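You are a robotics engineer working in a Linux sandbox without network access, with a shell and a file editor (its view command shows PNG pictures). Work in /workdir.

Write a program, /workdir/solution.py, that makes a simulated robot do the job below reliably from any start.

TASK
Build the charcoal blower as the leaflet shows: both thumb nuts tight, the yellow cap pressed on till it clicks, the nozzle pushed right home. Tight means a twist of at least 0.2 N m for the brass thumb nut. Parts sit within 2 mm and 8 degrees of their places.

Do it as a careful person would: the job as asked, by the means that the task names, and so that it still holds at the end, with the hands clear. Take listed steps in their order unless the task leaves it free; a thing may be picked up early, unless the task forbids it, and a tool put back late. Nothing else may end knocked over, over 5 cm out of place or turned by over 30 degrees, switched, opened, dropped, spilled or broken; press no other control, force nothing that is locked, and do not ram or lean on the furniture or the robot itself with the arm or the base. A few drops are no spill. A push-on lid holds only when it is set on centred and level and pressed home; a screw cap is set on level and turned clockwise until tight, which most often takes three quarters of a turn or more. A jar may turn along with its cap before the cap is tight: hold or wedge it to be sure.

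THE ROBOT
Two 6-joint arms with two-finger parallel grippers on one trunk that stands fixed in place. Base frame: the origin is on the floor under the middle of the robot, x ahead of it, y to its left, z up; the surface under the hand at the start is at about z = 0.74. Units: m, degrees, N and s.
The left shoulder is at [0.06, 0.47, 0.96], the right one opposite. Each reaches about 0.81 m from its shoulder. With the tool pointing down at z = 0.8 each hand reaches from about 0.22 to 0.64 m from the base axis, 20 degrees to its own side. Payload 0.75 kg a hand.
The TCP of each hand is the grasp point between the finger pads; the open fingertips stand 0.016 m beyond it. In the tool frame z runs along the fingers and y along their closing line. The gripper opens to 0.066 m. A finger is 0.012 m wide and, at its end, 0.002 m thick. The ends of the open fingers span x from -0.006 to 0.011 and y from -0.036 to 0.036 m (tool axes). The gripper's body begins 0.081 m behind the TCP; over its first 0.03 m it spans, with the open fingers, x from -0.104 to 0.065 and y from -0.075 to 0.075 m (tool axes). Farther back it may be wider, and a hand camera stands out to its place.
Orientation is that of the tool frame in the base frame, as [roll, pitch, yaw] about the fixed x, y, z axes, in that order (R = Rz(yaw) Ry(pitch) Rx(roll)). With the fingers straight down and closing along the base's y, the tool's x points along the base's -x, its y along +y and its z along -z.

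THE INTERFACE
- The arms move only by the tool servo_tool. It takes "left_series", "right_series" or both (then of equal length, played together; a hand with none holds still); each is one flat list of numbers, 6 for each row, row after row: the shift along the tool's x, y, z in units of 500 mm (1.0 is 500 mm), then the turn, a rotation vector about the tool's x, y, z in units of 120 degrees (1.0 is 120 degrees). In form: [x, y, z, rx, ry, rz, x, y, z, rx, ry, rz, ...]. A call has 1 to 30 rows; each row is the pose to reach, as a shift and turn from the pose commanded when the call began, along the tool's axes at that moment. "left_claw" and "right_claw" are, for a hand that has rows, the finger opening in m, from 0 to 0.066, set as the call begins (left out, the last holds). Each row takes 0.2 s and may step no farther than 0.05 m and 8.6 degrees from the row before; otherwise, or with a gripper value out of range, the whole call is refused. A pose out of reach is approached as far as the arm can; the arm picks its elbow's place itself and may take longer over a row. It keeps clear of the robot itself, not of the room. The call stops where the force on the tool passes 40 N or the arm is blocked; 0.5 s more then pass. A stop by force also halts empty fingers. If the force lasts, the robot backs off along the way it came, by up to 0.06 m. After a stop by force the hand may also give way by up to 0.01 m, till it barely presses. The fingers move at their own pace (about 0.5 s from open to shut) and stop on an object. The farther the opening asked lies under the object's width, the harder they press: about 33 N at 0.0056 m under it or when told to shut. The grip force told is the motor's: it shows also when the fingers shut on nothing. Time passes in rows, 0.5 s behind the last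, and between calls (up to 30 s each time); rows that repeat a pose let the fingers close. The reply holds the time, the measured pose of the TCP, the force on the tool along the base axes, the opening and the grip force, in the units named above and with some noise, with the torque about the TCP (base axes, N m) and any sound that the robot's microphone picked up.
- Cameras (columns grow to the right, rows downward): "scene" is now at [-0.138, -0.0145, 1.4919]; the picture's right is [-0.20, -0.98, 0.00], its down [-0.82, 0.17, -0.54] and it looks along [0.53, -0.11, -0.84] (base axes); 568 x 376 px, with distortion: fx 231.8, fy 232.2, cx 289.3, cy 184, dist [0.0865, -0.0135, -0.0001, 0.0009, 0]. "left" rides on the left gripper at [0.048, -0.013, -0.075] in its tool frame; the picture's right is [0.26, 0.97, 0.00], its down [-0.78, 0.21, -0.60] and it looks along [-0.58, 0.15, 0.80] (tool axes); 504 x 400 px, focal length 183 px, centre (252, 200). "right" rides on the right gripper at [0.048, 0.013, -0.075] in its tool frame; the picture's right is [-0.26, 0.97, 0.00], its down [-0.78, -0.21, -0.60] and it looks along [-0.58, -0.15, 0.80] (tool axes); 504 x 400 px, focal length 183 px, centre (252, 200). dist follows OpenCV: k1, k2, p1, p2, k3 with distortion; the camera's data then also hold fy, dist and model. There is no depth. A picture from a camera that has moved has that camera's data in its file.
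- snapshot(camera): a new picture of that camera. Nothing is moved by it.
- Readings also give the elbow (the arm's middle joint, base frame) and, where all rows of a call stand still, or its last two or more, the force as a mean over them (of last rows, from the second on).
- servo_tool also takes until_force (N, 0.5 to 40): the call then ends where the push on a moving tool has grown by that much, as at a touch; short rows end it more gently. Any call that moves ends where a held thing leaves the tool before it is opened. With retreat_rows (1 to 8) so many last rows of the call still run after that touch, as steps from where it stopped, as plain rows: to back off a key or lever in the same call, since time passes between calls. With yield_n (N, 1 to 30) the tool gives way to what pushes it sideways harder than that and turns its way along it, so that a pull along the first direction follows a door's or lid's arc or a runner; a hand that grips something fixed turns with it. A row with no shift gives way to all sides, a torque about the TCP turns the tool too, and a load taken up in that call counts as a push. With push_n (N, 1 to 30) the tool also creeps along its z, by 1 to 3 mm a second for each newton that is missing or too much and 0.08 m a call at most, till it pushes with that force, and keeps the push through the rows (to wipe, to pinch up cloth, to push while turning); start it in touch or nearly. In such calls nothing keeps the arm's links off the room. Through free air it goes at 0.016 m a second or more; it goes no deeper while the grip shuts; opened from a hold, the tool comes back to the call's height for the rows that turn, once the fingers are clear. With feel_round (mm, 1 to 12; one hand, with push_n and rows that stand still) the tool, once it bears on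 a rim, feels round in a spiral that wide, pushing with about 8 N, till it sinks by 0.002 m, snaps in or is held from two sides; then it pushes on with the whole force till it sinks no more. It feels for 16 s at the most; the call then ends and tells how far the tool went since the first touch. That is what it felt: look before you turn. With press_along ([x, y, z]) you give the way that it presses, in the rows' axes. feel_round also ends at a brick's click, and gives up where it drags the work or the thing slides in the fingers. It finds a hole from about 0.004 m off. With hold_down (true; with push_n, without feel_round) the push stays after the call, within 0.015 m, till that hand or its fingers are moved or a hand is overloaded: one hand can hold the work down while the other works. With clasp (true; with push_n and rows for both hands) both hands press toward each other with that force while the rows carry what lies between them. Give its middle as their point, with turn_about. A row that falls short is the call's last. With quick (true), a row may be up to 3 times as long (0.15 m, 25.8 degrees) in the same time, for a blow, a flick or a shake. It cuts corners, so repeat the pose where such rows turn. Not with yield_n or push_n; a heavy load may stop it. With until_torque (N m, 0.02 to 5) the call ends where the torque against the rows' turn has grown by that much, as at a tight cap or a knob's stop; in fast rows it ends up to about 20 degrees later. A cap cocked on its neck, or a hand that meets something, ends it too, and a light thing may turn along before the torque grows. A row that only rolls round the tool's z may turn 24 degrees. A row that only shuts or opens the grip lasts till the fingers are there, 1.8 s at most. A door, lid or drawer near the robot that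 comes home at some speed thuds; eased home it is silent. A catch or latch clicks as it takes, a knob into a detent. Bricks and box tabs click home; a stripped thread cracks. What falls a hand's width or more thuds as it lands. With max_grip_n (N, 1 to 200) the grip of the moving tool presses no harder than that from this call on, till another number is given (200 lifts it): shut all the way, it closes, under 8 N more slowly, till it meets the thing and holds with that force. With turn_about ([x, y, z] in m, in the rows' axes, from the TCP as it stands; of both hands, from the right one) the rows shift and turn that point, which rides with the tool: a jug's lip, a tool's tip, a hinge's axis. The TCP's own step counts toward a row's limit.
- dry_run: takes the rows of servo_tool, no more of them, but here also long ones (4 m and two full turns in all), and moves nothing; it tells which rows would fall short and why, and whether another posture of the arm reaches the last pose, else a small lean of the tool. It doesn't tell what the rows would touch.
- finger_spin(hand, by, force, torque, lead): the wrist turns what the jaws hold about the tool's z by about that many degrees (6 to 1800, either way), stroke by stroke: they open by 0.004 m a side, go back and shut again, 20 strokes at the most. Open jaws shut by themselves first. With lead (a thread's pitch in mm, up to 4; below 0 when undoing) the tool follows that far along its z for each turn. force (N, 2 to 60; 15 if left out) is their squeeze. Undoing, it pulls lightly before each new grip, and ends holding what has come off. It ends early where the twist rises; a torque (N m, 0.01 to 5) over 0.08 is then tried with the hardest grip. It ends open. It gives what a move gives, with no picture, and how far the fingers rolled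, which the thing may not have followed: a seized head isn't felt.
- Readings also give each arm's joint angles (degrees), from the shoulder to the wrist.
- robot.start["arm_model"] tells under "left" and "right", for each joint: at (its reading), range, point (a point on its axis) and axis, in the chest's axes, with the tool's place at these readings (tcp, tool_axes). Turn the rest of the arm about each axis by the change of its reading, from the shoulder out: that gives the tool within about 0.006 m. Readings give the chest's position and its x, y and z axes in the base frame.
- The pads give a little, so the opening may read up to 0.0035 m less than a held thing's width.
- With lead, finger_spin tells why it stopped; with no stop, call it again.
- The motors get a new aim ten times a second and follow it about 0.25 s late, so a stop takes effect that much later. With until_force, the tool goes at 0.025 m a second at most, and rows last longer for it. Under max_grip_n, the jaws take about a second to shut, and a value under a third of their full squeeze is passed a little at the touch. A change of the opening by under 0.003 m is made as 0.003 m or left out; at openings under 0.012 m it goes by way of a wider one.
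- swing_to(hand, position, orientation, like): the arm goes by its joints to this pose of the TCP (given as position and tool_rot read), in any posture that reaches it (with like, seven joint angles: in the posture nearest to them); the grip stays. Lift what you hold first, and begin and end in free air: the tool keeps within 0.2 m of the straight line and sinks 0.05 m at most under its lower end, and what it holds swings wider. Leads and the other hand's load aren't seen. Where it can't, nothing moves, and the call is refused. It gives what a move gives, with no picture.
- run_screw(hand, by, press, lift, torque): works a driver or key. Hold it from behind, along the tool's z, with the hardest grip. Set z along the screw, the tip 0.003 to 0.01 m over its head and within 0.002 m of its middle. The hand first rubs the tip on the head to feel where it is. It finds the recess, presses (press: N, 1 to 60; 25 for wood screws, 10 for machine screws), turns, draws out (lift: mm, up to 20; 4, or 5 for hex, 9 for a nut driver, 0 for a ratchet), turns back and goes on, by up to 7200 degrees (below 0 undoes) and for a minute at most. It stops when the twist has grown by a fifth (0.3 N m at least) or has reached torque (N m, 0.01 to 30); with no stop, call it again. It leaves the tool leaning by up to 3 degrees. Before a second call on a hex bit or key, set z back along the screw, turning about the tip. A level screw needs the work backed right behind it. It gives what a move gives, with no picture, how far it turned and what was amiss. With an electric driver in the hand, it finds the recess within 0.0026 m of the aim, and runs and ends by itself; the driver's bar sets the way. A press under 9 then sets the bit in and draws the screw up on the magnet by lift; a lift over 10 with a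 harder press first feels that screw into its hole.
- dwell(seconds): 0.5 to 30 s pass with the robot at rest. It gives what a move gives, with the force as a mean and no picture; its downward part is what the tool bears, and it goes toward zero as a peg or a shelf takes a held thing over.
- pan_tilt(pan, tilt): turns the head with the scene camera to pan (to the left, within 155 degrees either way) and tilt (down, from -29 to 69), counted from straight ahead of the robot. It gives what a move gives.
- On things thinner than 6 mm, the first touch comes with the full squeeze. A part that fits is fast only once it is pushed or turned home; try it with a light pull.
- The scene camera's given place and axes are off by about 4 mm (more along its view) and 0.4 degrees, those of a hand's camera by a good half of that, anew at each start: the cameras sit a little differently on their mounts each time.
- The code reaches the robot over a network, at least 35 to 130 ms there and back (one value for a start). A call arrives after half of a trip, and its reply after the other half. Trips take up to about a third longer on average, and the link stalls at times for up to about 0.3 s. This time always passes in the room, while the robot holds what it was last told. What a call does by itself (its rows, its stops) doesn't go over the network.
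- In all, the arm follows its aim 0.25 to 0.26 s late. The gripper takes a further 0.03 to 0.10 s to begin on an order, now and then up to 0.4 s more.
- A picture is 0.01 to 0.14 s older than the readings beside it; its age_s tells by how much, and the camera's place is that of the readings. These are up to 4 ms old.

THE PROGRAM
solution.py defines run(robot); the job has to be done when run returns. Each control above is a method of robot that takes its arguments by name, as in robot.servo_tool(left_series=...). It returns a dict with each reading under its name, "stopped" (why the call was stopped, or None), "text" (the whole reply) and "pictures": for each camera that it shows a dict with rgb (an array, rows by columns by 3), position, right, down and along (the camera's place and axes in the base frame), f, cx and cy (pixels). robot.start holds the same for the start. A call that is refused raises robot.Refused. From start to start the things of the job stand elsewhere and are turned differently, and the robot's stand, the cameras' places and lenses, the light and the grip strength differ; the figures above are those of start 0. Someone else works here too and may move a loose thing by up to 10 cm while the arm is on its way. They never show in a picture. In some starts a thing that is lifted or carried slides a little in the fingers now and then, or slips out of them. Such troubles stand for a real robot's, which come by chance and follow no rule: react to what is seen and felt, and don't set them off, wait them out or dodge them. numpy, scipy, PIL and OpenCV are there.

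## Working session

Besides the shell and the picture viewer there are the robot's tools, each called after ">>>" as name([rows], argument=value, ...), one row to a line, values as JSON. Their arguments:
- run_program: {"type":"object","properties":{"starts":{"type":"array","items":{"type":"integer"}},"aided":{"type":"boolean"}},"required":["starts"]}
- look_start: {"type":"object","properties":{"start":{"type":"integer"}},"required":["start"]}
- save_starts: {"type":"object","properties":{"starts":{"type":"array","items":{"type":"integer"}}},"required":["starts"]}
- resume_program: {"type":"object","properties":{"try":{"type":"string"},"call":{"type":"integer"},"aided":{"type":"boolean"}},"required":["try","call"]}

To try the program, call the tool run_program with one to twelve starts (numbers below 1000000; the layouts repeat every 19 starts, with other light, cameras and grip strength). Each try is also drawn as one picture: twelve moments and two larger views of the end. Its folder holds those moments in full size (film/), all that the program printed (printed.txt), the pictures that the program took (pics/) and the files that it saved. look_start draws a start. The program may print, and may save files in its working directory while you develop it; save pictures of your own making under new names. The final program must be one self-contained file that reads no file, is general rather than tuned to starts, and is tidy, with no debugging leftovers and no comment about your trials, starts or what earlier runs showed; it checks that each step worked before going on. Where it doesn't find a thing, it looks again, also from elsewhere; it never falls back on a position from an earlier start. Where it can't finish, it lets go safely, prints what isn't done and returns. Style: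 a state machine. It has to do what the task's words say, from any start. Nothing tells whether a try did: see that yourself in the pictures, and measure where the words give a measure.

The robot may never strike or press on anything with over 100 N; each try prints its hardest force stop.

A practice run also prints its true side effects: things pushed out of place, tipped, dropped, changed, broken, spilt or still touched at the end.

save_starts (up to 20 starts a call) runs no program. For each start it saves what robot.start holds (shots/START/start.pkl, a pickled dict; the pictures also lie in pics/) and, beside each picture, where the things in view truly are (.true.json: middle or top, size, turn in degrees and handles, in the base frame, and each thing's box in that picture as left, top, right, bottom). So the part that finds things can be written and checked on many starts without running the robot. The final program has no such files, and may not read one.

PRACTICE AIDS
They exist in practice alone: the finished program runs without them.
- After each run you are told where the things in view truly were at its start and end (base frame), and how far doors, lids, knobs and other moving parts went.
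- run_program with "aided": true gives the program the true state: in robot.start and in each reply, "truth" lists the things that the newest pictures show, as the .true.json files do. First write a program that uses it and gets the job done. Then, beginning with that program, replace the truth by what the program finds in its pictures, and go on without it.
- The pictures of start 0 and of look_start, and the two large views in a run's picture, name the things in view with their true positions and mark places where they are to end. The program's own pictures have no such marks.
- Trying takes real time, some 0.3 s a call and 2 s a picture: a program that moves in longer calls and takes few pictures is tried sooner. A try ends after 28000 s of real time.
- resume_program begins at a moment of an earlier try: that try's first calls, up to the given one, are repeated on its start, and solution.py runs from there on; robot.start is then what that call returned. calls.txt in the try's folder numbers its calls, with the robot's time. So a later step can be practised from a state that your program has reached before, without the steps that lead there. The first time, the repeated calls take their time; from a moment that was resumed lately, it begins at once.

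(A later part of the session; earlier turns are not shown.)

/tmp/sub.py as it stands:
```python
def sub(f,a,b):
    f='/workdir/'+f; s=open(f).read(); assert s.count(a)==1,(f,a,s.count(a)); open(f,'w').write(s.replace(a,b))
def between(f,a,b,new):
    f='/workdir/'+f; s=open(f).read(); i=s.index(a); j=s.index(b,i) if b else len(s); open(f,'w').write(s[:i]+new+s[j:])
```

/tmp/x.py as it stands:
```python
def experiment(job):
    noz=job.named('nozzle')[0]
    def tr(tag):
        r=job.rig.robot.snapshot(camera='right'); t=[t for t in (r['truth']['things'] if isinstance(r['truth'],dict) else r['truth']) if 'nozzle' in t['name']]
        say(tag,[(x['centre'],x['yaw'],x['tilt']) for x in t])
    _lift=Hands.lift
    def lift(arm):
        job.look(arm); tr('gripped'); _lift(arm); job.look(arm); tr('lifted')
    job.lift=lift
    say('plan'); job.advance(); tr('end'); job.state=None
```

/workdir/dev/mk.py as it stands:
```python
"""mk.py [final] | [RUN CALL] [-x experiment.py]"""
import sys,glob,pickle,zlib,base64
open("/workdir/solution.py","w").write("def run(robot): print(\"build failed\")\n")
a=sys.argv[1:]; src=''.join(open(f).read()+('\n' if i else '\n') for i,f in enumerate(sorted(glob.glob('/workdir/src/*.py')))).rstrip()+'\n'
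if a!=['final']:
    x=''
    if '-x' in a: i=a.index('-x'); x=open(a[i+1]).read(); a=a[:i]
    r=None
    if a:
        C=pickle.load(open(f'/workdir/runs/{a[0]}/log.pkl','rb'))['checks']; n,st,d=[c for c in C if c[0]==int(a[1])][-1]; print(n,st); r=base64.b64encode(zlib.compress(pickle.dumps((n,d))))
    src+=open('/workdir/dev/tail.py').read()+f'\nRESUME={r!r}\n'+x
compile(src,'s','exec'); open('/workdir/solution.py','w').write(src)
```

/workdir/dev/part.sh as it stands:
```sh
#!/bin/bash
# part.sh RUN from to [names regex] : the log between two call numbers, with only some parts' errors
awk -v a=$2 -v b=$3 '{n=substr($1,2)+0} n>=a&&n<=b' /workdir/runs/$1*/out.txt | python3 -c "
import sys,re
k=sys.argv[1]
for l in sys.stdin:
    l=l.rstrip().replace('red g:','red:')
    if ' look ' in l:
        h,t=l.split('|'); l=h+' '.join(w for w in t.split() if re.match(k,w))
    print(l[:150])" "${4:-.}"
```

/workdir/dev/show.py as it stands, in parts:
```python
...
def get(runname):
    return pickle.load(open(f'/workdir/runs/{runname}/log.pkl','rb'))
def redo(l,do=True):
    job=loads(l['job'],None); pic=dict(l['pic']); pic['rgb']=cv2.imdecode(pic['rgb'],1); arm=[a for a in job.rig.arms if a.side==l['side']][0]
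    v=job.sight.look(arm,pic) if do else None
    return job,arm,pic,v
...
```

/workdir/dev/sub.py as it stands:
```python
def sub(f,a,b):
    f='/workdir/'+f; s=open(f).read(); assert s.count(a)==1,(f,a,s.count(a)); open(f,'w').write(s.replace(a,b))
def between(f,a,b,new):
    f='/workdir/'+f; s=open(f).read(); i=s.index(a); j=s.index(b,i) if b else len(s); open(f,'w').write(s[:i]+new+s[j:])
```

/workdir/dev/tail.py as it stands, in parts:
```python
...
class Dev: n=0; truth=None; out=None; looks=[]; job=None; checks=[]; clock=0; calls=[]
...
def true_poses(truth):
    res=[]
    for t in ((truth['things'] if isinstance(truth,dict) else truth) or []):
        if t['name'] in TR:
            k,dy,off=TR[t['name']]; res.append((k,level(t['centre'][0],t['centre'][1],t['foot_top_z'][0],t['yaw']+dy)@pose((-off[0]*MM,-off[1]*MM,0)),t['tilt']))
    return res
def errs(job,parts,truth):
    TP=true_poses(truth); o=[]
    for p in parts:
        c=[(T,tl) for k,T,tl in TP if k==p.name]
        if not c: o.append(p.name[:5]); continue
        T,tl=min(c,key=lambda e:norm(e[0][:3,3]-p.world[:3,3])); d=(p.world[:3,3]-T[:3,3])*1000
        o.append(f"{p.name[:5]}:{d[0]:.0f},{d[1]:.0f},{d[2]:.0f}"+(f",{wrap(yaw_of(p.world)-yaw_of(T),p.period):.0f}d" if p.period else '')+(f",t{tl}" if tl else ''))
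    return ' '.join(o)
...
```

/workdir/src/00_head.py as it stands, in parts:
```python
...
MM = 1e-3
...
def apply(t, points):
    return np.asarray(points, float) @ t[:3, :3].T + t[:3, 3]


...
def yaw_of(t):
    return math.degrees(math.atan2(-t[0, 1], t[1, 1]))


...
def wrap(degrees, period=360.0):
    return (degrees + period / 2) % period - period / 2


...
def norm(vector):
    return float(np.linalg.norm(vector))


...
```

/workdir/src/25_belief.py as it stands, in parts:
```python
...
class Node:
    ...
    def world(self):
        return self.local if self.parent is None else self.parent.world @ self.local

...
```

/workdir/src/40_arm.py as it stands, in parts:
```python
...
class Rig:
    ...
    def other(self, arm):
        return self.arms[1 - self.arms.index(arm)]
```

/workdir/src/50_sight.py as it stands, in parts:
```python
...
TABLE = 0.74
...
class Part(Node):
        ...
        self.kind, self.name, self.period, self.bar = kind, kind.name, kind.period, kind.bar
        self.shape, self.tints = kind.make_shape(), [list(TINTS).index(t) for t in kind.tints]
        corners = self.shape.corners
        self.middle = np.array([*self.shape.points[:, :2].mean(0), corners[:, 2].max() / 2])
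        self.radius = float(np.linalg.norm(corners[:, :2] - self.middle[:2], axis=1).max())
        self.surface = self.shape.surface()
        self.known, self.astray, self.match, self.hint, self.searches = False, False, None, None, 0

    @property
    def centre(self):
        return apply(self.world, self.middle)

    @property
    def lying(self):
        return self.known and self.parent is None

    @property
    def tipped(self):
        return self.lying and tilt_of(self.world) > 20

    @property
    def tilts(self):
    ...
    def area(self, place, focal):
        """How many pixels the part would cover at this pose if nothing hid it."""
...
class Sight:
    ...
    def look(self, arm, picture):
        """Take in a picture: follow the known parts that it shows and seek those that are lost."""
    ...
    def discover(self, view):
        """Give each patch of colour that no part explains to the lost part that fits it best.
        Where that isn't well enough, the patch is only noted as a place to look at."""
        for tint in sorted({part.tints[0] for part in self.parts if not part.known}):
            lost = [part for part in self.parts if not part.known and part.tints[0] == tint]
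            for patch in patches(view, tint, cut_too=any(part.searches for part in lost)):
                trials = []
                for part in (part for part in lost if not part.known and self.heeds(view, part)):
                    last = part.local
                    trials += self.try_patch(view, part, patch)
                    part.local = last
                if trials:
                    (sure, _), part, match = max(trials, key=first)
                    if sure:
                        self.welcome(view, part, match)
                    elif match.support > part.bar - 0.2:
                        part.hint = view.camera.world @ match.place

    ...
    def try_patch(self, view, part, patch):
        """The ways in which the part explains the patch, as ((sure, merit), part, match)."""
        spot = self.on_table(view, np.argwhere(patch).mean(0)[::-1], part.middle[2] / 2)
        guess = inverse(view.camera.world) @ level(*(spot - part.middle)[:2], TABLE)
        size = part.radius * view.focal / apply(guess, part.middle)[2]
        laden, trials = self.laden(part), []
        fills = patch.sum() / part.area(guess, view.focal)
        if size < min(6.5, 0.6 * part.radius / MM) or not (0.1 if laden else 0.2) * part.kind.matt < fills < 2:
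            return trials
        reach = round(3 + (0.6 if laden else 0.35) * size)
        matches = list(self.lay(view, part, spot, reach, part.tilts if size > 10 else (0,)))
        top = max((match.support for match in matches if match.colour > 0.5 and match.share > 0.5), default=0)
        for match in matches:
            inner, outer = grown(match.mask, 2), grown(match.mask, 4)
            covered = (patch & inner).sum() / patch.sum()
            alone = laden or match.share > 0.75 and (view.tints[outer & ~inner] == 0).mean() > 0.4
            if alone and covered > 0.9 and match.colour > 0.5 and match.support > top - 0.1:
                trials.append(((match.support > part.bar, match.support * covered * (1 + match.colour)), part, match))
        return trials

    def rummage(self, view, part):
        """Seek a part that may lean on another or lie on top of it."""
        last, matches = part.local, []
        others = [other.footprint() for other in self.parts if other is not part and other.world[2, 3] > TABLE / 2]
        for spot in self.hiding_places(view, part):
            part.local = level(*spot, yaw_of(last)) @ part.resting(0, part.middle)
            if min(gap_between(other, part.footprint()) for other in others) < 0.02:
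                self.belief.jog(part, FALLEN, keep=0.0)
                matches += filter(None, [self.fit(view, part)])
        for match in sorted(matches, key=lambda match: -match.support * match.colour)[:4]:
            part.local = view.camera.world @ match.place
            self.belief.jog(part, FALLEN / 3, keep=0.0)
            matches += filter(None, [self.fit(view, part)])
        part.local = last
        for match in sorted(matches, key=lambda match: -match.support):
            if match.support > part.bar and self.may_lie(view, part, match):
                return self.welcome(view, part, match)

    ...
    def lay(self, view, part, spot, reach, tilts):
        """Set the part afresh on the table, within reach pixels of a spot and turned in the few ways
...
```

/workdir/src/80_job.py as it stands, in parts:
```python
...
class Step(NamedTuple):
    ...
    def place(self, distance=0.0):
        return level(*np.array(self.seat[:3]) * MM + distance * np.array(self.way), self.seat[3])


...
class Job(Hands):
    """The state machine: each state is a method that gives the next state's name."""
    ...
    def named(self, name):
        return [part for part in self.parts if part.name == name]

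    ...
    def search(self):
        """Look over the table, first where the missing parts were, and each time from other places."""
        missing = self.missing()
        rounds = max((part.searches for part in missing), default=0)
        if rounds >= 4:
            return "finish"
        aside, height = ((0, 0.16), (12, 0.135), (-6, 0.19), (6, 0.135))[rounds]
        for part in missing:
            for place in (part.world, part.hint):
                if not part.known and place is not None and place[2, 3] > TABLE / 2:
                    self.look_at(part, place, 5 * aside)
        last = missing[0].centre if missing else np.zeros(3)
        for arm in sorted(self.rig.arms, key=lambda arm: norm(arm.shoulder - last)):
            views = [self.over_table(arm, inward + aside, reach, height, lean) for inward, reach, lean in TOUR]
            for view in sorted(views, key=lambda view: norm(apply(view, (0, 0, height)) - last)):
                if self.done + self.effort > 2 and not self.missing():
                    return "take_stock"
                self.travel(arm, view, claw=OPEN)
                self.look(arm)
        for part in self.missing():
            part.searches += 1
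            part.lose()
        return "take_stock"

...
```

>>> resume_program(try="051_start190", call=719, aided=true)

```text
start 190: the program crashed; ended at 1089 s after 3 calls; force stops 0; side effects: none; picture: runs/052_start190/film.png
truly, at the start (base frame, m): bronze bush middle [0.462, -0.37, 0.745], turned -42.0 degrees; fan wheel middle [0.338, 0.226, 0.761], turned 71.0 degrees; blower side plate middle [0.589, 0.18, 0.765], turned -90.0 degrees; cream double gear middle [0.379, -0.292, 0.75], turned 47.0 degrees; red crank gear middle [0.595, -0.232, 0.75], turned -54.0 degrees; blower crank middle [0.375, -0.184, 0.761], turned -137.0 degrees; blower nozzle middle [0.686, -0.202, 0.757], turned -80.0 degrees; brass thumb nut middle [0.389, 0.078, 0.747], turned -101.0 degrees; brass thumb nut middle [0.443, 0.112, 0.747], turned -70.0 degrees; yellow crank cap middle [0.445, -0.021, 0.747], turned 111.0 degrees; blue blower case middle [0.587, -0.045, 0.77], turned -90.0 degrees
truly, at the end (base frame, m): fan wheel middle [0.299, -0.012, 0.776], turned 50.0 degrees; blower side plate middle [0.293, -0.02, 0.805], turned -93.0 degrees; cream double gear middle [0.301, 0.021, 0.797], turned 87.0 degrees; red crank gear middle [0.332, -0.001, 0.809], turned 88.0 degrees; blower crank middle [0.331, -0.026, 0.829], turned -91.0 degrees; blower nozzle middle [0.686, -0.202, 0.757], turned -80.0 degrees; brass thumb nut middle [0.332, -0.076, 0.791], turned -96.0 degrees; brass thumb nut middle [0.242, 0.032, 0.791], turned 167.0 degrees; yellow crank cap middle [0.332, -0.001, 0.828], turned 154.0 degrees; blower leaflet middle [0.83, -0.035, 0.873], turned -91.0 degrees; blue faucet lever middle [0.478, 0.502, 0.746], turned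 -140.0 degrees; blue gland nut middle [0.46, 0.59, 0.748], turned -90.0 degrees; brass spindle middle [0.57, 0.51, 0.766], turned -90.0 degrees; black seat ring middle [0.55, 0.58, 0.745], turned -90.0 degrees; blue blower case middle [0.304, -0.038, 0.77], turned -93.0 degrees
Traceback (most recent call last):
  File "solution.py", line 2143, in run
    Dev.checks.append((Dev.n,'end',dumps(job)))
                                   ~~~~~^^^^^
  File "solution.py", line 2077, in dumps
    P.persistent_id=pid; P.dump(job); return b.getvalue()
                         ~~~~~~^^^^^
AttributeError: Can't get local object 'experiment.<locals>.lift'
```

```bash
cd /workdir && sed -i 's/    job.lift=lift/    Hands.lift=staticmethod(lift)/' /tmp/x.py && python3 dev/mk.py 051_start190 719 -x /tmp/x.py
```

```text
719 fetch
```

>>> resume_program(try="051_start190", call=719, aided=true)

```text
start 190: the program ran to its end; ended at 1116 s after 27 calls; force stops 0; side effects: none; picture: runs/053_start190/film.png
truly, at the start (base frame, m): bronze bush middle [0.462, -0.37, 0.745], turned -42.0 degrees; fan wheel middle [0.338, 0.226, 0.761], turned 71.0 degrees; blower side plate middle [0.589, 0.18, 0.765], turned -90.0 degrees; cream double gear middle [0.379, -0.292, 0.75], turned 47.0 degrees; red crank gear middle [0.595, -0.232, 0.75], turned -54.0 degrees; blower crank middle [0.375, -0.184, 0.761], turned -137.0 degrees; blower nozzle middle [0.686, -0.202, 0.757], turned -80.0 degrees; brass thumb nut middle [0.389, 0.078, 0.747], turned -101.0 degrees; brass thumb nut middle [0.443, 0.112, 0.747], turned -70.0 degrees; yellow crank cap middle [0.445, -0.021, 0.747], turned 111.0 degrees; blue blower case middle [0.587, -0.045, 0.77], turned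 -90.0 degrees
truly, at the end (base frame, m): fan wheel middle [0.299, -0.012, 0.776], turned 50.0 degrees; blower side plate middle [0.293, -0.02, 0.805], turned -93.0 degrees; cream double gear middle [0.301, 0.021, 0.797], turned 87.0 degrees; red crank gear middle [0.332, -0.001, 0.809], turned 88.0 degrees; blower crank middle [0.331, -0.026, 0.829], turned -91.0 degrees; blower nozzle middle [0.508, -0.286, 0.757], turned -134.0 degrees; brass thumb nut middle [0.332, -0.076, 0.791], turned -96.0 degrees; brass thumb nut middle [0.242, 0.032, 0.791], turned 167.0 degrees; yellow crank cap middle [0.332, -0.001, 0.828], turned 154.0 degrees; blue faucet lever middle [0.478, 0.502, 0.746], turned -140.0 degrees; blue gland nut middle [0.46, 0.59, 0.748], turned -90.0 degrees; brass spindle middle [0.57, 0.51, 0.766], turned -90.0 degrees; blue blower case middle [0.304, -0.038, 0.77], turned -93.0 degrees; black seat ring middle [0.55, 0.58, 0.745], turned -90.0 degrees; blower leaflet middle [0.83, -0.035, 0.873], turned -91.0 degrees
```

```bash
cd /workdir && cat runs/053_start190/out.txt | cut -c1-200; cd dev; python3 show.py 053_start190 0 1 2 3 4 5 f=all c=3
```

```text
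[719] plan
[719] take nozzle right lean 30 askew 7 rough [ 0.68 -0.15]
[721]  look 0 r | nozzl:5,6,0,1d
[724]  look 1 r | nozzl:5,6,0,1d
[733]   gap 37.0 of 35.0
[734]  look 2 r | nozzl:8,6,2,1d,t15
[735] gripped [([0.692, -0.198, 0.761], -85.0, 15)]
[737]  look 3 r | nozzl:5,6,5,2d,t17
[738] lifted [([0.689, -0.2, 0.764], -86.0, 17)]
[740]  look 4 r | nozzl:6,4,10,1d,t22
[745]  look 5 r | nozzl:5,4,0,1d
[746] end [([0.508, -0.286, 0.757], -134.0, 0)]
[746] done real 20 sim 1115 looks 6
0 nozzle:s0.76,c1.00,h1.00,u1.4
1 nozzle:s0.69,c1.00,h0.99,u0.9
2 nozzle:s0.58,c1.00,h1.00,u5.3
3 nozzle:s0.53,c1.00,h1.01,u4.1
4 nozzle:s0.48,c1.00,h1.01,u2.6
5 nozzle:s0.84,c1.00,h1.00,u1.3
```

View /workdir/viz/a.png

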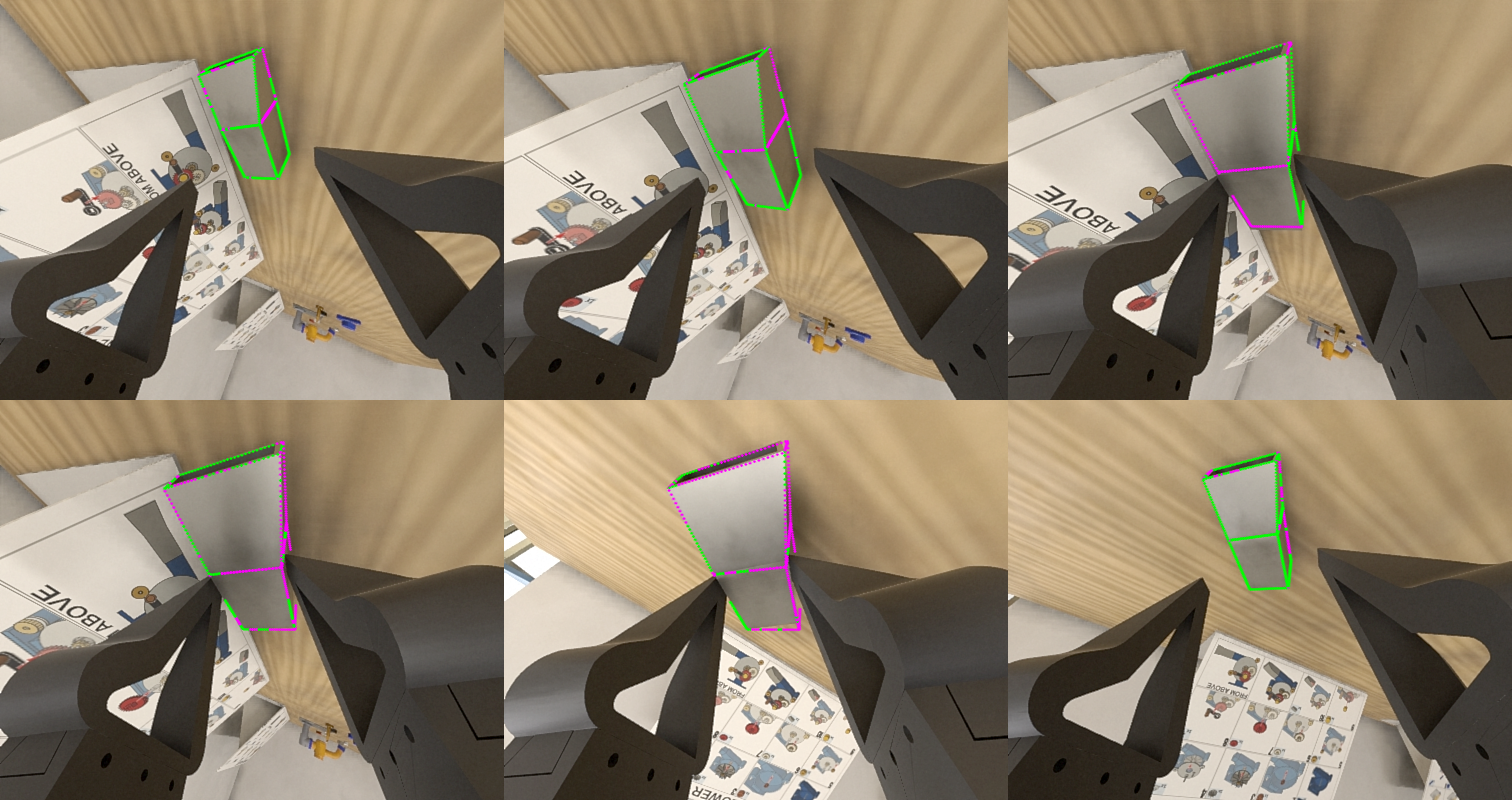

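```bash
cd /workdir && python3 dev/mk.py 051_start190 843 -x /tmp/x.py; cd dev; python3 why.py 051_190 843 nozzle 6
```

```text
843 recover
[ 0.72 -0.11] -91.2158548089018 0.026386080443442293
left [ 0.1  0.2 -0.2  1.8  0.1 -0.2] [-3.3 -1.2 -0.7]
right [ 0.8  0.  -0.4 -0.5 -2.3  2.8] [-2.7 -0.7 -0.9]
0.9 r [40  0 17] 130 52 [ 22.  68.  47.  41.  22. -88.] 1 8.6 ask 13 own 4.8 room 1000 low 2.5 cost 18.2
0.1 r [40  0 17] 110 52 [ 28.  66.  49. -29.  18. -28.] 4 3.2 ask -7 own 4.1 room 1000 low 2.5 cost 19.4
-0.7 r [20  0 17] 110 52 [ 30.  69.  42. -27.  22. -29.] 1 5.6 ask -9 own 3.8 room 1000 low 2.5 cost 20.2
-1.0 r [40  0 17] 110 45 [ 28.  70.  38. -13.  31. -47.] 1 13.7 ask -7 own 5.5 room 1000 low 2.5 cost inf
-1.3 r [40  0 17] 130 60 [  21.   65.   55.   85.   17. -126.] 4 9.5 ask 13 own 8.4 room 1000 low 2.4 cost inf
-1.4 r [20  0 17] 110 68 [  30.   64.   57. -128.   17.   85.] 4 2.8 ask -9 own -1.5 room 304 low 2.5 cost inf
(<lib.Grip object at 0x7ff9b8ba89f0>, array([[-0.99, -0.12,  0.  ,  0.55],
       [ 0.12, -0.99,  0.  , -0.28],
       [ 0.  ,  0.  ,  1.  ,  0.74],
       [ 0.  ,  0.  ,  0.  ,  1.  ]]))
```

>>> resume_program(try="051_start190", call=843, aided=true)

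```text
start 190: the program ran to its end; ended at 1260 s after 4 calls; force stops 0; side effects: none; picture: runs/054_start190/film.png
truly, at the start (base frame, m): bronze bush middle [0.462, -0.37, 0.745], turned -42.0 degrees; fan wheel middle [0.338, 0.226, 0.761], turned 71.0 degrees; blower side plate middle [0.589, 0.18, 0.765], turned -90.0 degrees; cream double gear middle [0.379, -0.292, 0.75], turned 47.0 degrees; red crank gear middle [0.595, -0.232, 0.75], turned -54.0 degrees; blower crank middle [0.375, -0.184, 0.761], turned -137.0 degrees; blower nozzle middle [0.686, -0.202, 0.757], turned -80.0 degrees; brass thumb nut middle [0.389, 0.078, 0.747], turned -101.0 degrees; brass thumb nut middle [0.443, 0.112, 0.747], turned -70.0 degrees; yellow crank cap middle [0.445, -0.021, 0.747], turned 111.0 degrees; blue blower case middle [0.587, -0.045, 0.77], turned -90.0 degrees
truly, at the end (base frame, m): fan wheel middle [0.299, -0.012, 0.776], turned 50.0 degrees; blower side plate middle [0.293, -0.02, 0.805], turned -93.0 degrees; cream double gear middle [0.301, 0.021, 0.797], turned 87.0 degrees; red crank gear middle [0.332, -0.001, 0.809], turned 88.0 degrees; blower crank middle [0.331, -0.026, 0.829], turned -91.0 degrees; blower nozzle middle [0.713, -0.158, 0.757], turned -92.0 degrees; brass thumb nut middle [0.332, -0.076, 0.791], turned -96.0 degrees; brass thumb nut middle [0.242, 0.032, 0.791], turned 167.0 degrees; yellow crank cap middle [0.332, -0.001, 0.828], turned 154.0 degrees; blue faucet lever middle [0.478, 0.502, 0.746], turned -140.0 degrees; blue gland nut middle [0.46, 0.59, 0.748], turned -90.0 degrees; blower leaflet middle [0.831, -0.035, 0.873], turned -91.0 degrees; brass spindle middle [0.57, 0.51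, 0.766], turned -90.0 degrees; black seat ring middle [0.55, 0.58, 0.745], turned -90.0 degrees; blue blower case middle [0.304, -0.038, 0.77], turned -93.0 degrees
```

```bash
cd /workdir && cat runs/054_start190/out.txt | cut -c1-200
```

```text
[843] plan
[846]  look 0 r | 
[847] end [([0.713, -0.158, 0.757], -92.0, 0)]
[847] done real 2 sim 1260 looks 1
```

```bash
cd /workdir && cat > dev/x_step.py <<'E'
def experiment(job):
    d=job.done; _a=Job.advance
    def advance(self):
        _a(self)
        if self.done>d or Dev.n>STOP: self.state=None
    Job.advance=advance; globals()['STOP']=Dev.n+200
E
cp dev/x_step.py /tmp/x.py; python3 dev/mk.py 051_start190 843 -x /tmp/x.py
```

```text
843 recover
```

>>> resume_program(try="051_start190", call=843, aided=true)

```text
start 190: the program ran to its end; ended at 1461 s after 145 calls; force stops 0; side effects: none; picture: runs/055_start190/film.png
truly, at the start (base frame, m): bronze bush middle [0.462, -0.37, 0.745], turned -42.0 degrees; fan wheel middle [0.338, 0.226, 0.761], turned 71.0 degrees; blower side plate middle [0.589, 0.18, 0.765], turned -90.0 degrees; cream double gear middle [0.379, -0.292, 0.75], turned 47.0 degrees; red crank gear middle [0.595, -0.232, 0.75], turned -54.0 degrees; blower crank middle [0.375, -0.184, 0.761], turned -137.0 degrees; blower nozzle middle [0.686, -0.202, 0.757], turned -80.0 degrees; brass thumb nut middle [0.389, 0.078, 0.747], turned -101.0 degrees; brass thumb nut middle [0.443, 0.112, 0.747], turned -70.0 degrees; yellow crank cap middle [0.445, -0.021, 0.747], turned 111.0 degrees; blue blower case middle [0.587, -0.045, 0.77], turned -90.0 degrees
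truly, at the end (base frame, m): fan wheel middle [0.299, -0.012, 0.776], turned 50.0 degrees; blower side plate middle [0.293, -0.02, 0.805], turned -93.0 degrees; cream double gear middle [0.301, 0.021, 0.797], turned 87.0 degrees; red crank gear middle [0.332, -0.001, 0.809], turned 88.0 degrees; blower crank middle [0.331, -0.026, 0.829], turned -91.0 degrees; blower nozzle middle [0.251, -0.139, 0.758], turned -93.0 degrees; brass thumb nut middle [0.332, -0.076, 0.791], turned -96.0 degrees; brass thumb nut middle [0.242, 0.032, 0.791], turned 167.0 degrees; yellow crank cap middle [0.332, -0.001, 0.828], turned 154.0 degrees; blue blower case middle [0.304, -0.038, 0.77], turned -93.0 degrees; blue faucet lever middle [0.478, 0.502, 0.746], turned -140.0 degrees; blue gland nut middle [0.46, 0.59, 0.748], turned -90.0 degrees; brass spindle middle [0.57, 0.51, 0.766], turned -90.0 degrees; black seat ring middle [0.55, 0.58, 0.745], turned -90.0 degrees
```

```bash
cd /workdir && bash dev/part.sh 055_start190 0 9999 'nozz' | cut -c1-200
```

```text
[843] == recover t=0
[846]  look 0 r 
[846] == take_stock t=1260
[846] == search t=1260
[848]  look 1 r 
[850]  look 2 r 
[852]  look 3 r 
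[854]  look 4 r 
[856]  look 5 r 
[858]  look 6 r 
[860]  look 7 r 
[862]  look 8 r 
[866]  look 9 l 
[868]  look 10 l 
[870]  look 11 l 
[872]  look 12 l 
[874]  look 13 l 
[876]  look 14 l 
[878]  look 15 l 
[878] == take_stock t=1305
[878] == search t=1305
[882]  look 16 r 
[884]  look 17 r 
[886]  look 18 r 
[888]  look 19 r 
[890]  look 20 r 
[892]  look 21 r 
[894]  look 22 r 
[898]  look 23 l 
[900]  look 24 l 
[902]  look 25 l 
[904]  look 26 l 
[906]  look 27 l 
[908]  look 28 l 
[910]  look 29 l 
[910] == take_stock t=1354
[910] == search t=1354
[914]  look 30 r 
[916]  look 31 r 
[918]  look 32 r +nozzle nozzl:4,6,0,-0d
[918] == take_stock t=1367
[918] == fetch t=1367
[918] take nozzle right lean 52 askew 12 rough [ 0.72 -0.11]
[920]  look 33 r nozzl:4,7,0,1d
[923]  look 34 r nozzl:4,7,0,1d
[926]   gap 39.4 of 35.0
[929]  look 35 r nozzl:-1,25,10,15d,t16
[934]  look 36 r nozzl:5,4,0,1d
[934] == take_stock t=1394
[934] == fetch t=1394
[934] take nozzle right lean 12 askew -52  [ 0.56 -0.31]
[936]  look 37 r nozzl:5,5,0,1d
[941]  look 38 r nozzl:5,5,0,1d
[943]   gap 34.1 of 35.0
[944] == line_up t=1406
[947]  look 39 r nozzl:4,1,1,0d,t1
[949]  look 40 r nozzl:4,2,0,0d
[951]  look 41 r nozzl:4,2,-0,0d
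[952]  look 42 r nozzl:4,1,-0,0d
[952]   off [  0.4 -29.3   0.3] yaw 0.1 tilt 0.3
[952] == enter t=1418
[954]  look 43 r nozzl:4,1,0,0d,t1
[955]   off [ -0.5 -26.1   2.6] yaw 0.1 tilt 0.4
[955] == line_up t=1424
[957]  look 44 r nozzl:5,2,2,0d,t1
[959]  look 45 r nozzl:4,1,1,1d
[962]  look 46 r nozzl:4,2,1,1d,t1
[963]  look 47 r nozzl:4,2,1,1d,t1
[963]   off [  0.5 -29.3   0.2] yaw -0.5 tilt 0.2
[963] == enter t=1431
[965]  look 48 r nozzl:4,1,2,0d,t1
[965]   off [  0.6 -20.6   0.4] yaw -0.4 tilt 0.9
[965] == slide_on t=1435
[969]  look 49 r nozzl:4,2,3,0d,t2
[970]   off [0. 0. 0.] yaw -0.2 tilt 0.1
[970] == check t=1442
[972]  look 50 r nozzl:4,3,3,0d,t3
[972]   off [-0.  -0.1  0.1] yaw -0.0 tilt 2.1
[972] == push_home t=1443
[974]  look 51 r nozzl:4,3,3,0d,t3
[980]  look 52 r nozzl:4,3,3,0d,t3
[986]   off [0.  0.2 0.6] yaw 0.0 tilt 2.8
[986] == check t=1460
[988]  look 53 r nozzl:4,2,4,0d,t3
[988]   off [-0.1  0.3  0.7] yaw -0.0 tilt 2.9
[988] done real 128 sim 1461 looks 54
```

```bash
cd /workdir/dev && python3 t_noz.py 055_start190 nozzle 0 1 2 3 4 5 6 7 8 16 17 18 19 20 30 31 32
```

```text
0 dist 0.25 sup 0.65 col 1.00 share 1.01 wood 0.55 dyaw 1 others [0.65, 0.24, 0.35] table 1.0 [(1344, np.float64(1.0), np.float64(0.57))]
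1 dist 0.19 sup 0.70 col 1.00 share 0.99 wood 0.53 dyaw 1 others [0.7, 0.55, 0.34] table 1.0 [(2354, np.float64(1.0), np.float64(0.5))]
2 dist 0.34 sup 0.60 col 0.66 share 0.71 wood 0.54 dyaw 0 others [0.6, 0.34, 0.38] table 0.87 []
3 dist 0.36 sup 0.67 col 0.44 share 0.62 wood 0.59 dyaw 1 others [0.67, 0.66, 0.36] table 0.8 []
4 dist 0.43 sup 0.66 col 0.79 share 1.00 wood 0.46 dyaw -0 others [0.66, 0.39, 0.47] table 1.0 [(209, np.float64(1.0), np.float64(0.27))]
16 dist 0.32 sup 0.61 col 0.92 share 0.87 wood 0.38 dyaw 1 others [0.61, 0.35, 0.35] table 0.94 [(465, np.float64(1.0), np.float64(0.37))]
17 dist 0.39 sup 0.61 col 0.51 share 0.52 wood 0.64 dyaw 0 others [0.61, 0.48, 0.41] table 0.88 []
18 dist 0.43 sup 0.62 col 0.98 share 0.63 wood 0.39 dyaw 2 others [0.62, 0.4, 0.28] table 0.76 [(85, np.float64(1.0), np.float64(0.14)), (16, np.float64(1.0), np.float64(0.03))]
19 dist 0.44 sup 0.79 col 0.50 share 0.55 wood 0.51 dyaw 1 others [0.31, 0.79] table 0.61 []
20 dist 0.57 sup 0.65 col 0.65 share 0.99 wood 0.43 dyaw 2 others [0.5, 0.65] table 0.9 []
30 dist 0.19 sup 0.71 col 0.71 share 1.00 wood 0.54 dyaw 0 others [0.71, 0.31, 0.4] table 1.0 [(1613, np.float64(0.99), np.float64(0.34))]
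31 dist 0.17 sup 0.70 col 0.82 share 1.00 wood 0.56 dyaw 0 others [0.7, 0.51, 0.51] table 1.0 [(3750, np.float64(0.95), np.float64(0.44))]
32 dist 0.34 sup 0.64 col 0.92 share 0.99 wood 0.49 dyaw 0 others [0.64, 0.5, 0.47] table 1.0 [(513, np.float64(0.95), np.float64(0.43))]
```

View /workdir/viz/a.png

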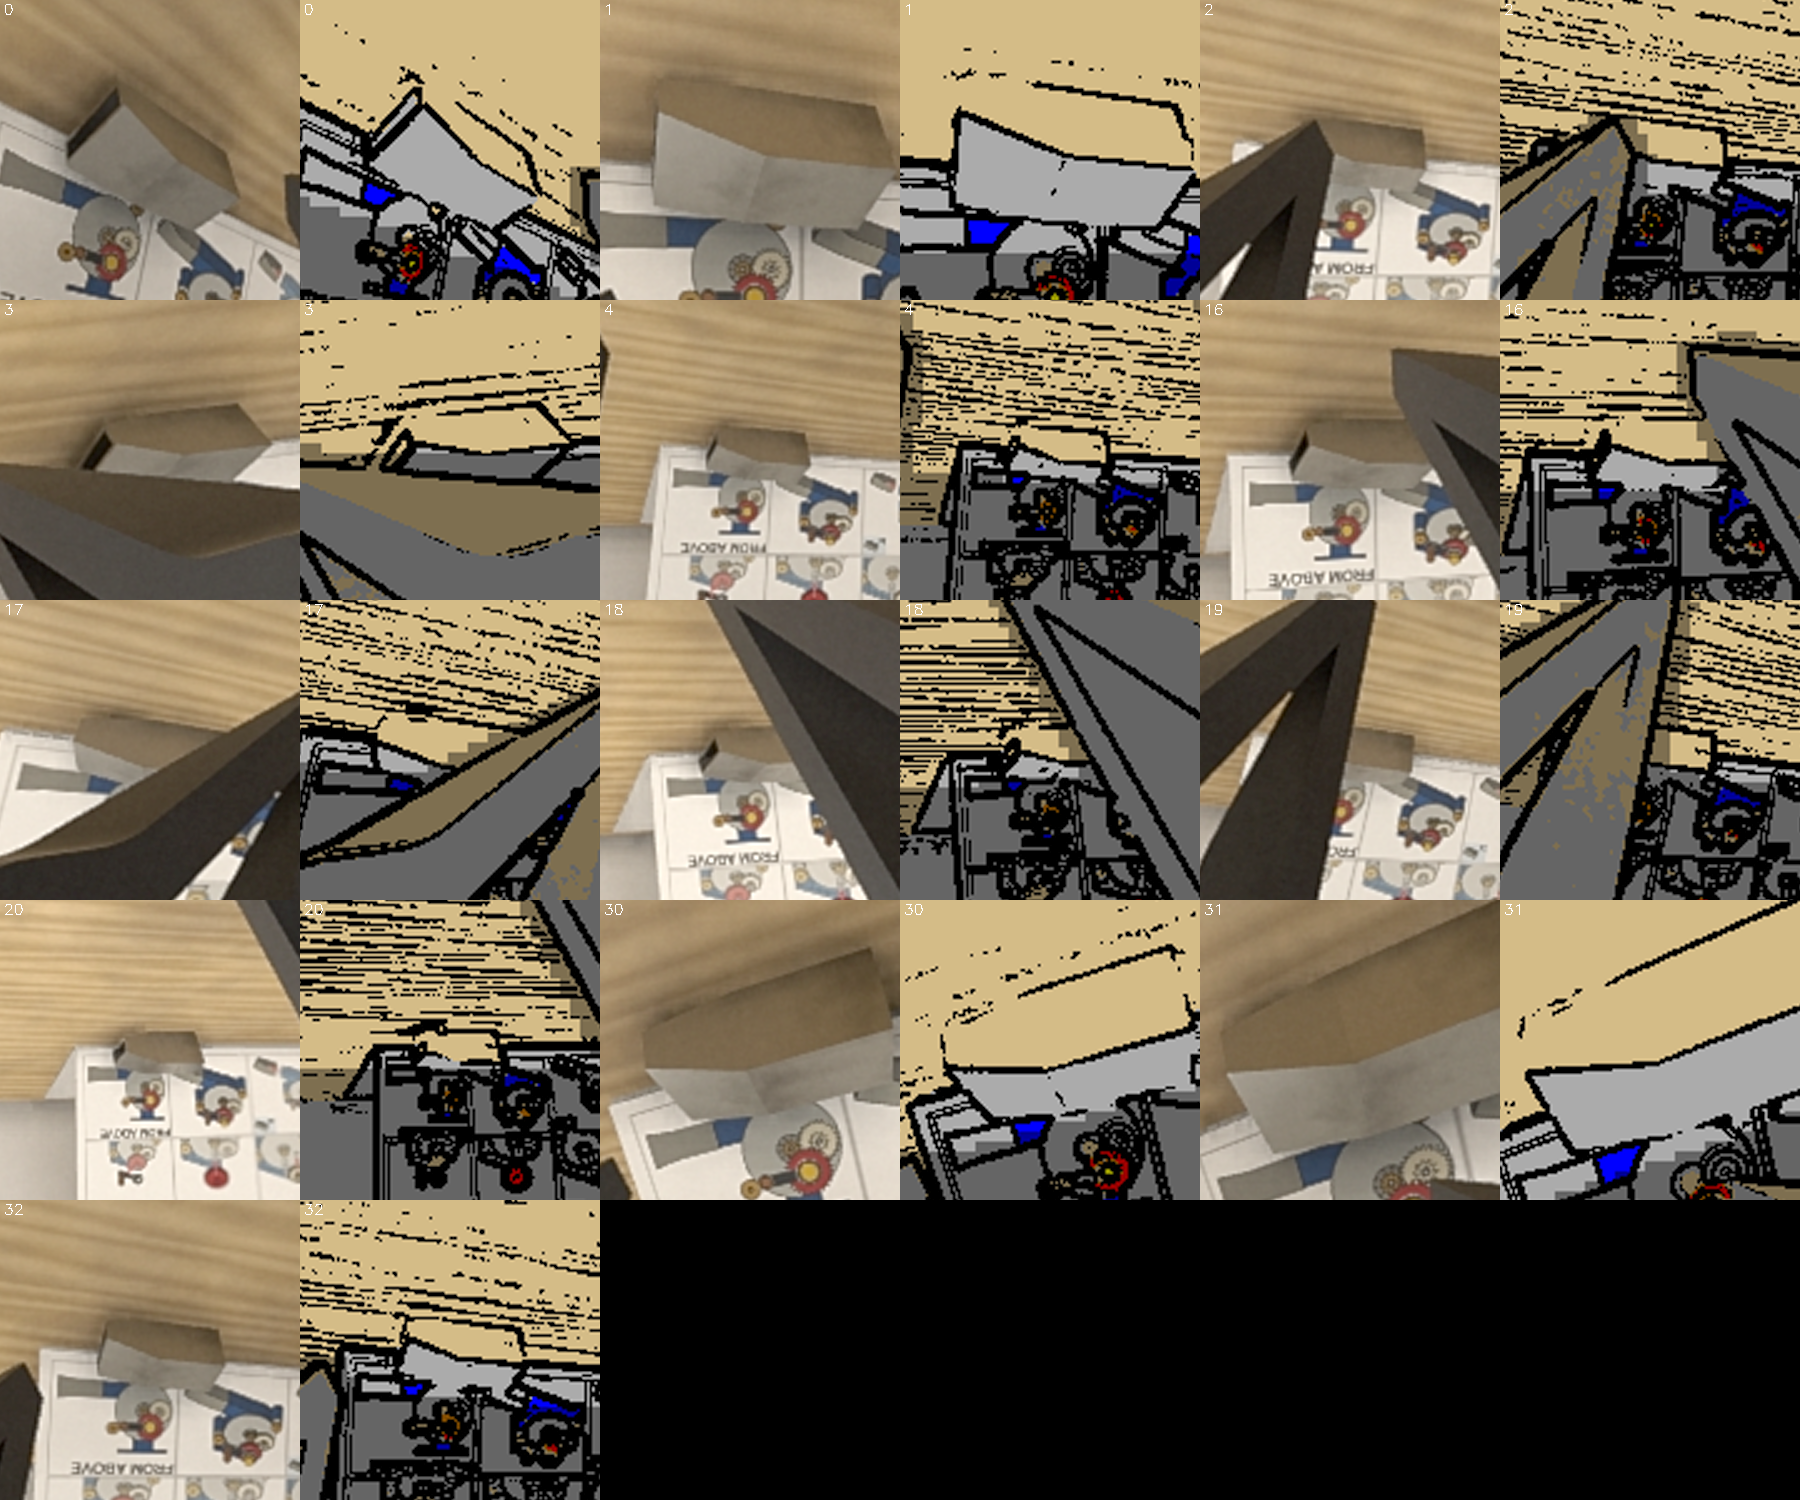

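```bash
cd /workdir && PYTHONPATH=/tmp python3 - <<'E'
from sub import *
f='src/50_sight.py'
sub(f,'''        fills = patch.sum() / part.area(guess, view.focal)
        if size < min(6.5, 0.6 * part.radius / MM) or not (0.1 if laden else 0.2) * part.kind.matt < fills < 2:
            return trials
        reach = round(3 + (0.6 if laden else 0.35) * size)
        matches = list(self.lay(view, part, spot, reach, part.tilts if size > 10 else (0,)))
''','''        fills, shown = patch.sum() / part.area(guess, view.focal), 0.55 if laden else part.kind.matt
        if size < min(6.5, 0.6 * part.radius / MM) or not 0.2 * shown < fills < 2:
            return trials
        matches = list(self.lay(view, part, spot, round(3 + 0.35 * size / shown), part.tilts if size > 10 else (0,)))
''')
sub(f,'''cut_too=any(part.searches for part in lost)''','''cut_too=any(part.searches or part.once_seen for part in lost)''')
sub(f,'''    @property
    def lying(self):''','''    @property
    def once_seen(self):
        return self.world[2, 3] > TABLE / 2

    @property
    def lying(self):''')
sub(f,'''if other is not part and other.world[2, 3] > TABLE / 2]''','''if other is not part and other.once_seen]''')
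sub('src/80_job.py','''            for place in (part.world, part.hint):
                if not part.known and place is not None and place[2, 3] > TABLE / 2:
''','''            for place in (part.world if part.once_seen else None, part.hint):
                if not part.known and place is not None:
''')
E
cd dev; cat > tmp.py <<'E'
from show import *
import time
for r,ii in (('055_start190',(0,1,2,3,4,16,30,31,32)),('051_start190',(1,2,3,4,5,17,18,19,20,153,162,172,174))):
    L=get(r)['looks']
    for i in ii:
        job,arm,pic,_=redo(L[i],False); n=job.named('nozzle')[0]; n.known=False; n.searches=max(n.searches,r<'055'); n.bar=0.65; t=time.time(); job.sight.look(arm,pic)
        print(r,i,n.known,n.hint is not None,errs(job,[n],L[i]['truth']) if n.known else '',round(time.time()-t,1))
E
python3 tmp.py
```

```text
055_start190 0 True False nozzl:4,7,0,1d 0.5
055_start190 1 False False  0.6
055_start190 2 False False  0.1
055_start190 3 False False  0.1
055_start190 4 False False  0.5
055_start190 16 False False  0.4
055_start190 30 False True  0.5
055_start190 31 False True  0.6
055_start190 32 False True  0.4
051_start190 1 True False nozzl:5,5,-0,-1d 3.6
051_start190 2 False False  3.5
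051_start190 3 False False  1.9
051_start190 4 True False nozzl:3,5,0,-0d 1.8
051_start190 5 True False nozzl:1,6,-0,1d 0.7
051_start190 17 False False  0.2
051_start190 18 False False  0.3
051_start190 19 False False  0.4
051_start190 20 False False  0.4
051_start190 153 False True  0.5
051_start190 162 False True  0.6
051_start190 172 True False nozzl:6,7,0,0d 0.4
051_start190 174 False True  0.4
```

```bash
cd /workdir/dev; cat > tmp.py <<'E'
from show import *
import time
for r,ii in (('055_start190',(1,30,31,32)),('051_start190',(3,162,174))):
    L=get(r)['looks']
    for i in ii:
        job,arm,pic,_=redo(L[i],False); n=job.named('nozzle')[0]; n.known=False; n.searches=1; n.bar=0.65
        S=job.sight; _lay=S.lay; T=[T for k,T,_ in true_poses(L[i]['truth']) if k=='nozzle'][0]
        def lay(view,part,spot,reach,tilts):
            ms=list(_lay(view,part,spot,reach,tilts))
            if part is n and norm(spot[:2]-apply(T,n.middle)[:2])<0.08: print(r,i,'spot',((spot-apply(T,n.middle))[:2]*1000).round(),'reach',reach,[(round(m.support,2),round(m.colour,2),round(float(m.share),2),round(wrap(yaw_of(view.camera.world@m.place)-yaw_of(T))),((apply(view.camera.world@m.place,n.middle)-apply(T,n.middle))[:2]*1000).round()) for m in ms])
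            return ms
        S.lay=lay; S.look(arm,pic); print(n.known)
E
python3 tmp.py | sed 's/np.float64//g; s/array//g'
```

```text
055_start190 1 spot [26. 10.] reach 31 [(0.37, 1.0, 0.99, -158, ([86., 36.])), (0.32, 1.0, 1.0, -75, ([67., 60.])), (0.34, 1.0, 0.98, 12, ([85., 52.]))]
False
055_start190 30 spot [43.  7.] reach 29 [(0.41, 1.0, 0.99, -179, ([134.,  22.])), (0.47, 1.0, 1.0, -83, ([137.,  11.])), (0.64, 1.0, 0.99, 92, ([179.,  10.]))]
False
055_start190 31 spot [35. 14.] reach 36 [(0.27, (0.41), 0.95, -90, ([-6., 17.])), (0.42, 1.0, 0.8, 170, ([97., 22.])), (0.39, 1.0, 0.66, -29, ([101.,  34.]))]
False
055_start190 32 spot [40. 14.] reach 18 [(0.43, 1.0, 0.99, -78, ([110.,  72.])), (0.4, 1.0, 0.99, -68, ([99.,  3.])), (0.43, 1.0, 0.99, -164, ([111.,  41.]))]
False
051_start190 3 spot [31. 14.] reach 24 [(0.46, 1.0, 0.99, 175, ([84., 19.])), (0.54, (0.0), 0.99, -97, ([ 83., -57.])), (0.43, 1.0, 1.0, 91, ([60., -9.]))]
False
051_start190 162 spot [ 36. -16.] reach 29 [(0.34, (0.7), 0.98, 79, ([13., 29.])), (0.45, (0.38), 0.98, -124, ([ 94., -76.])), (0.38, (0.95), 0.98, 140, ([ 84., -48.]))]
False
051_start190 174 spot [35. 11.] reach 20 [(0.26, 1.0, 0.99, -103, ([76.,  9.])), (0.38, 1.0, 0.99, 89, ([35., -5.])), (0.5, 1.0, 0.98, 171, ([90., 20.]))]
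False
```

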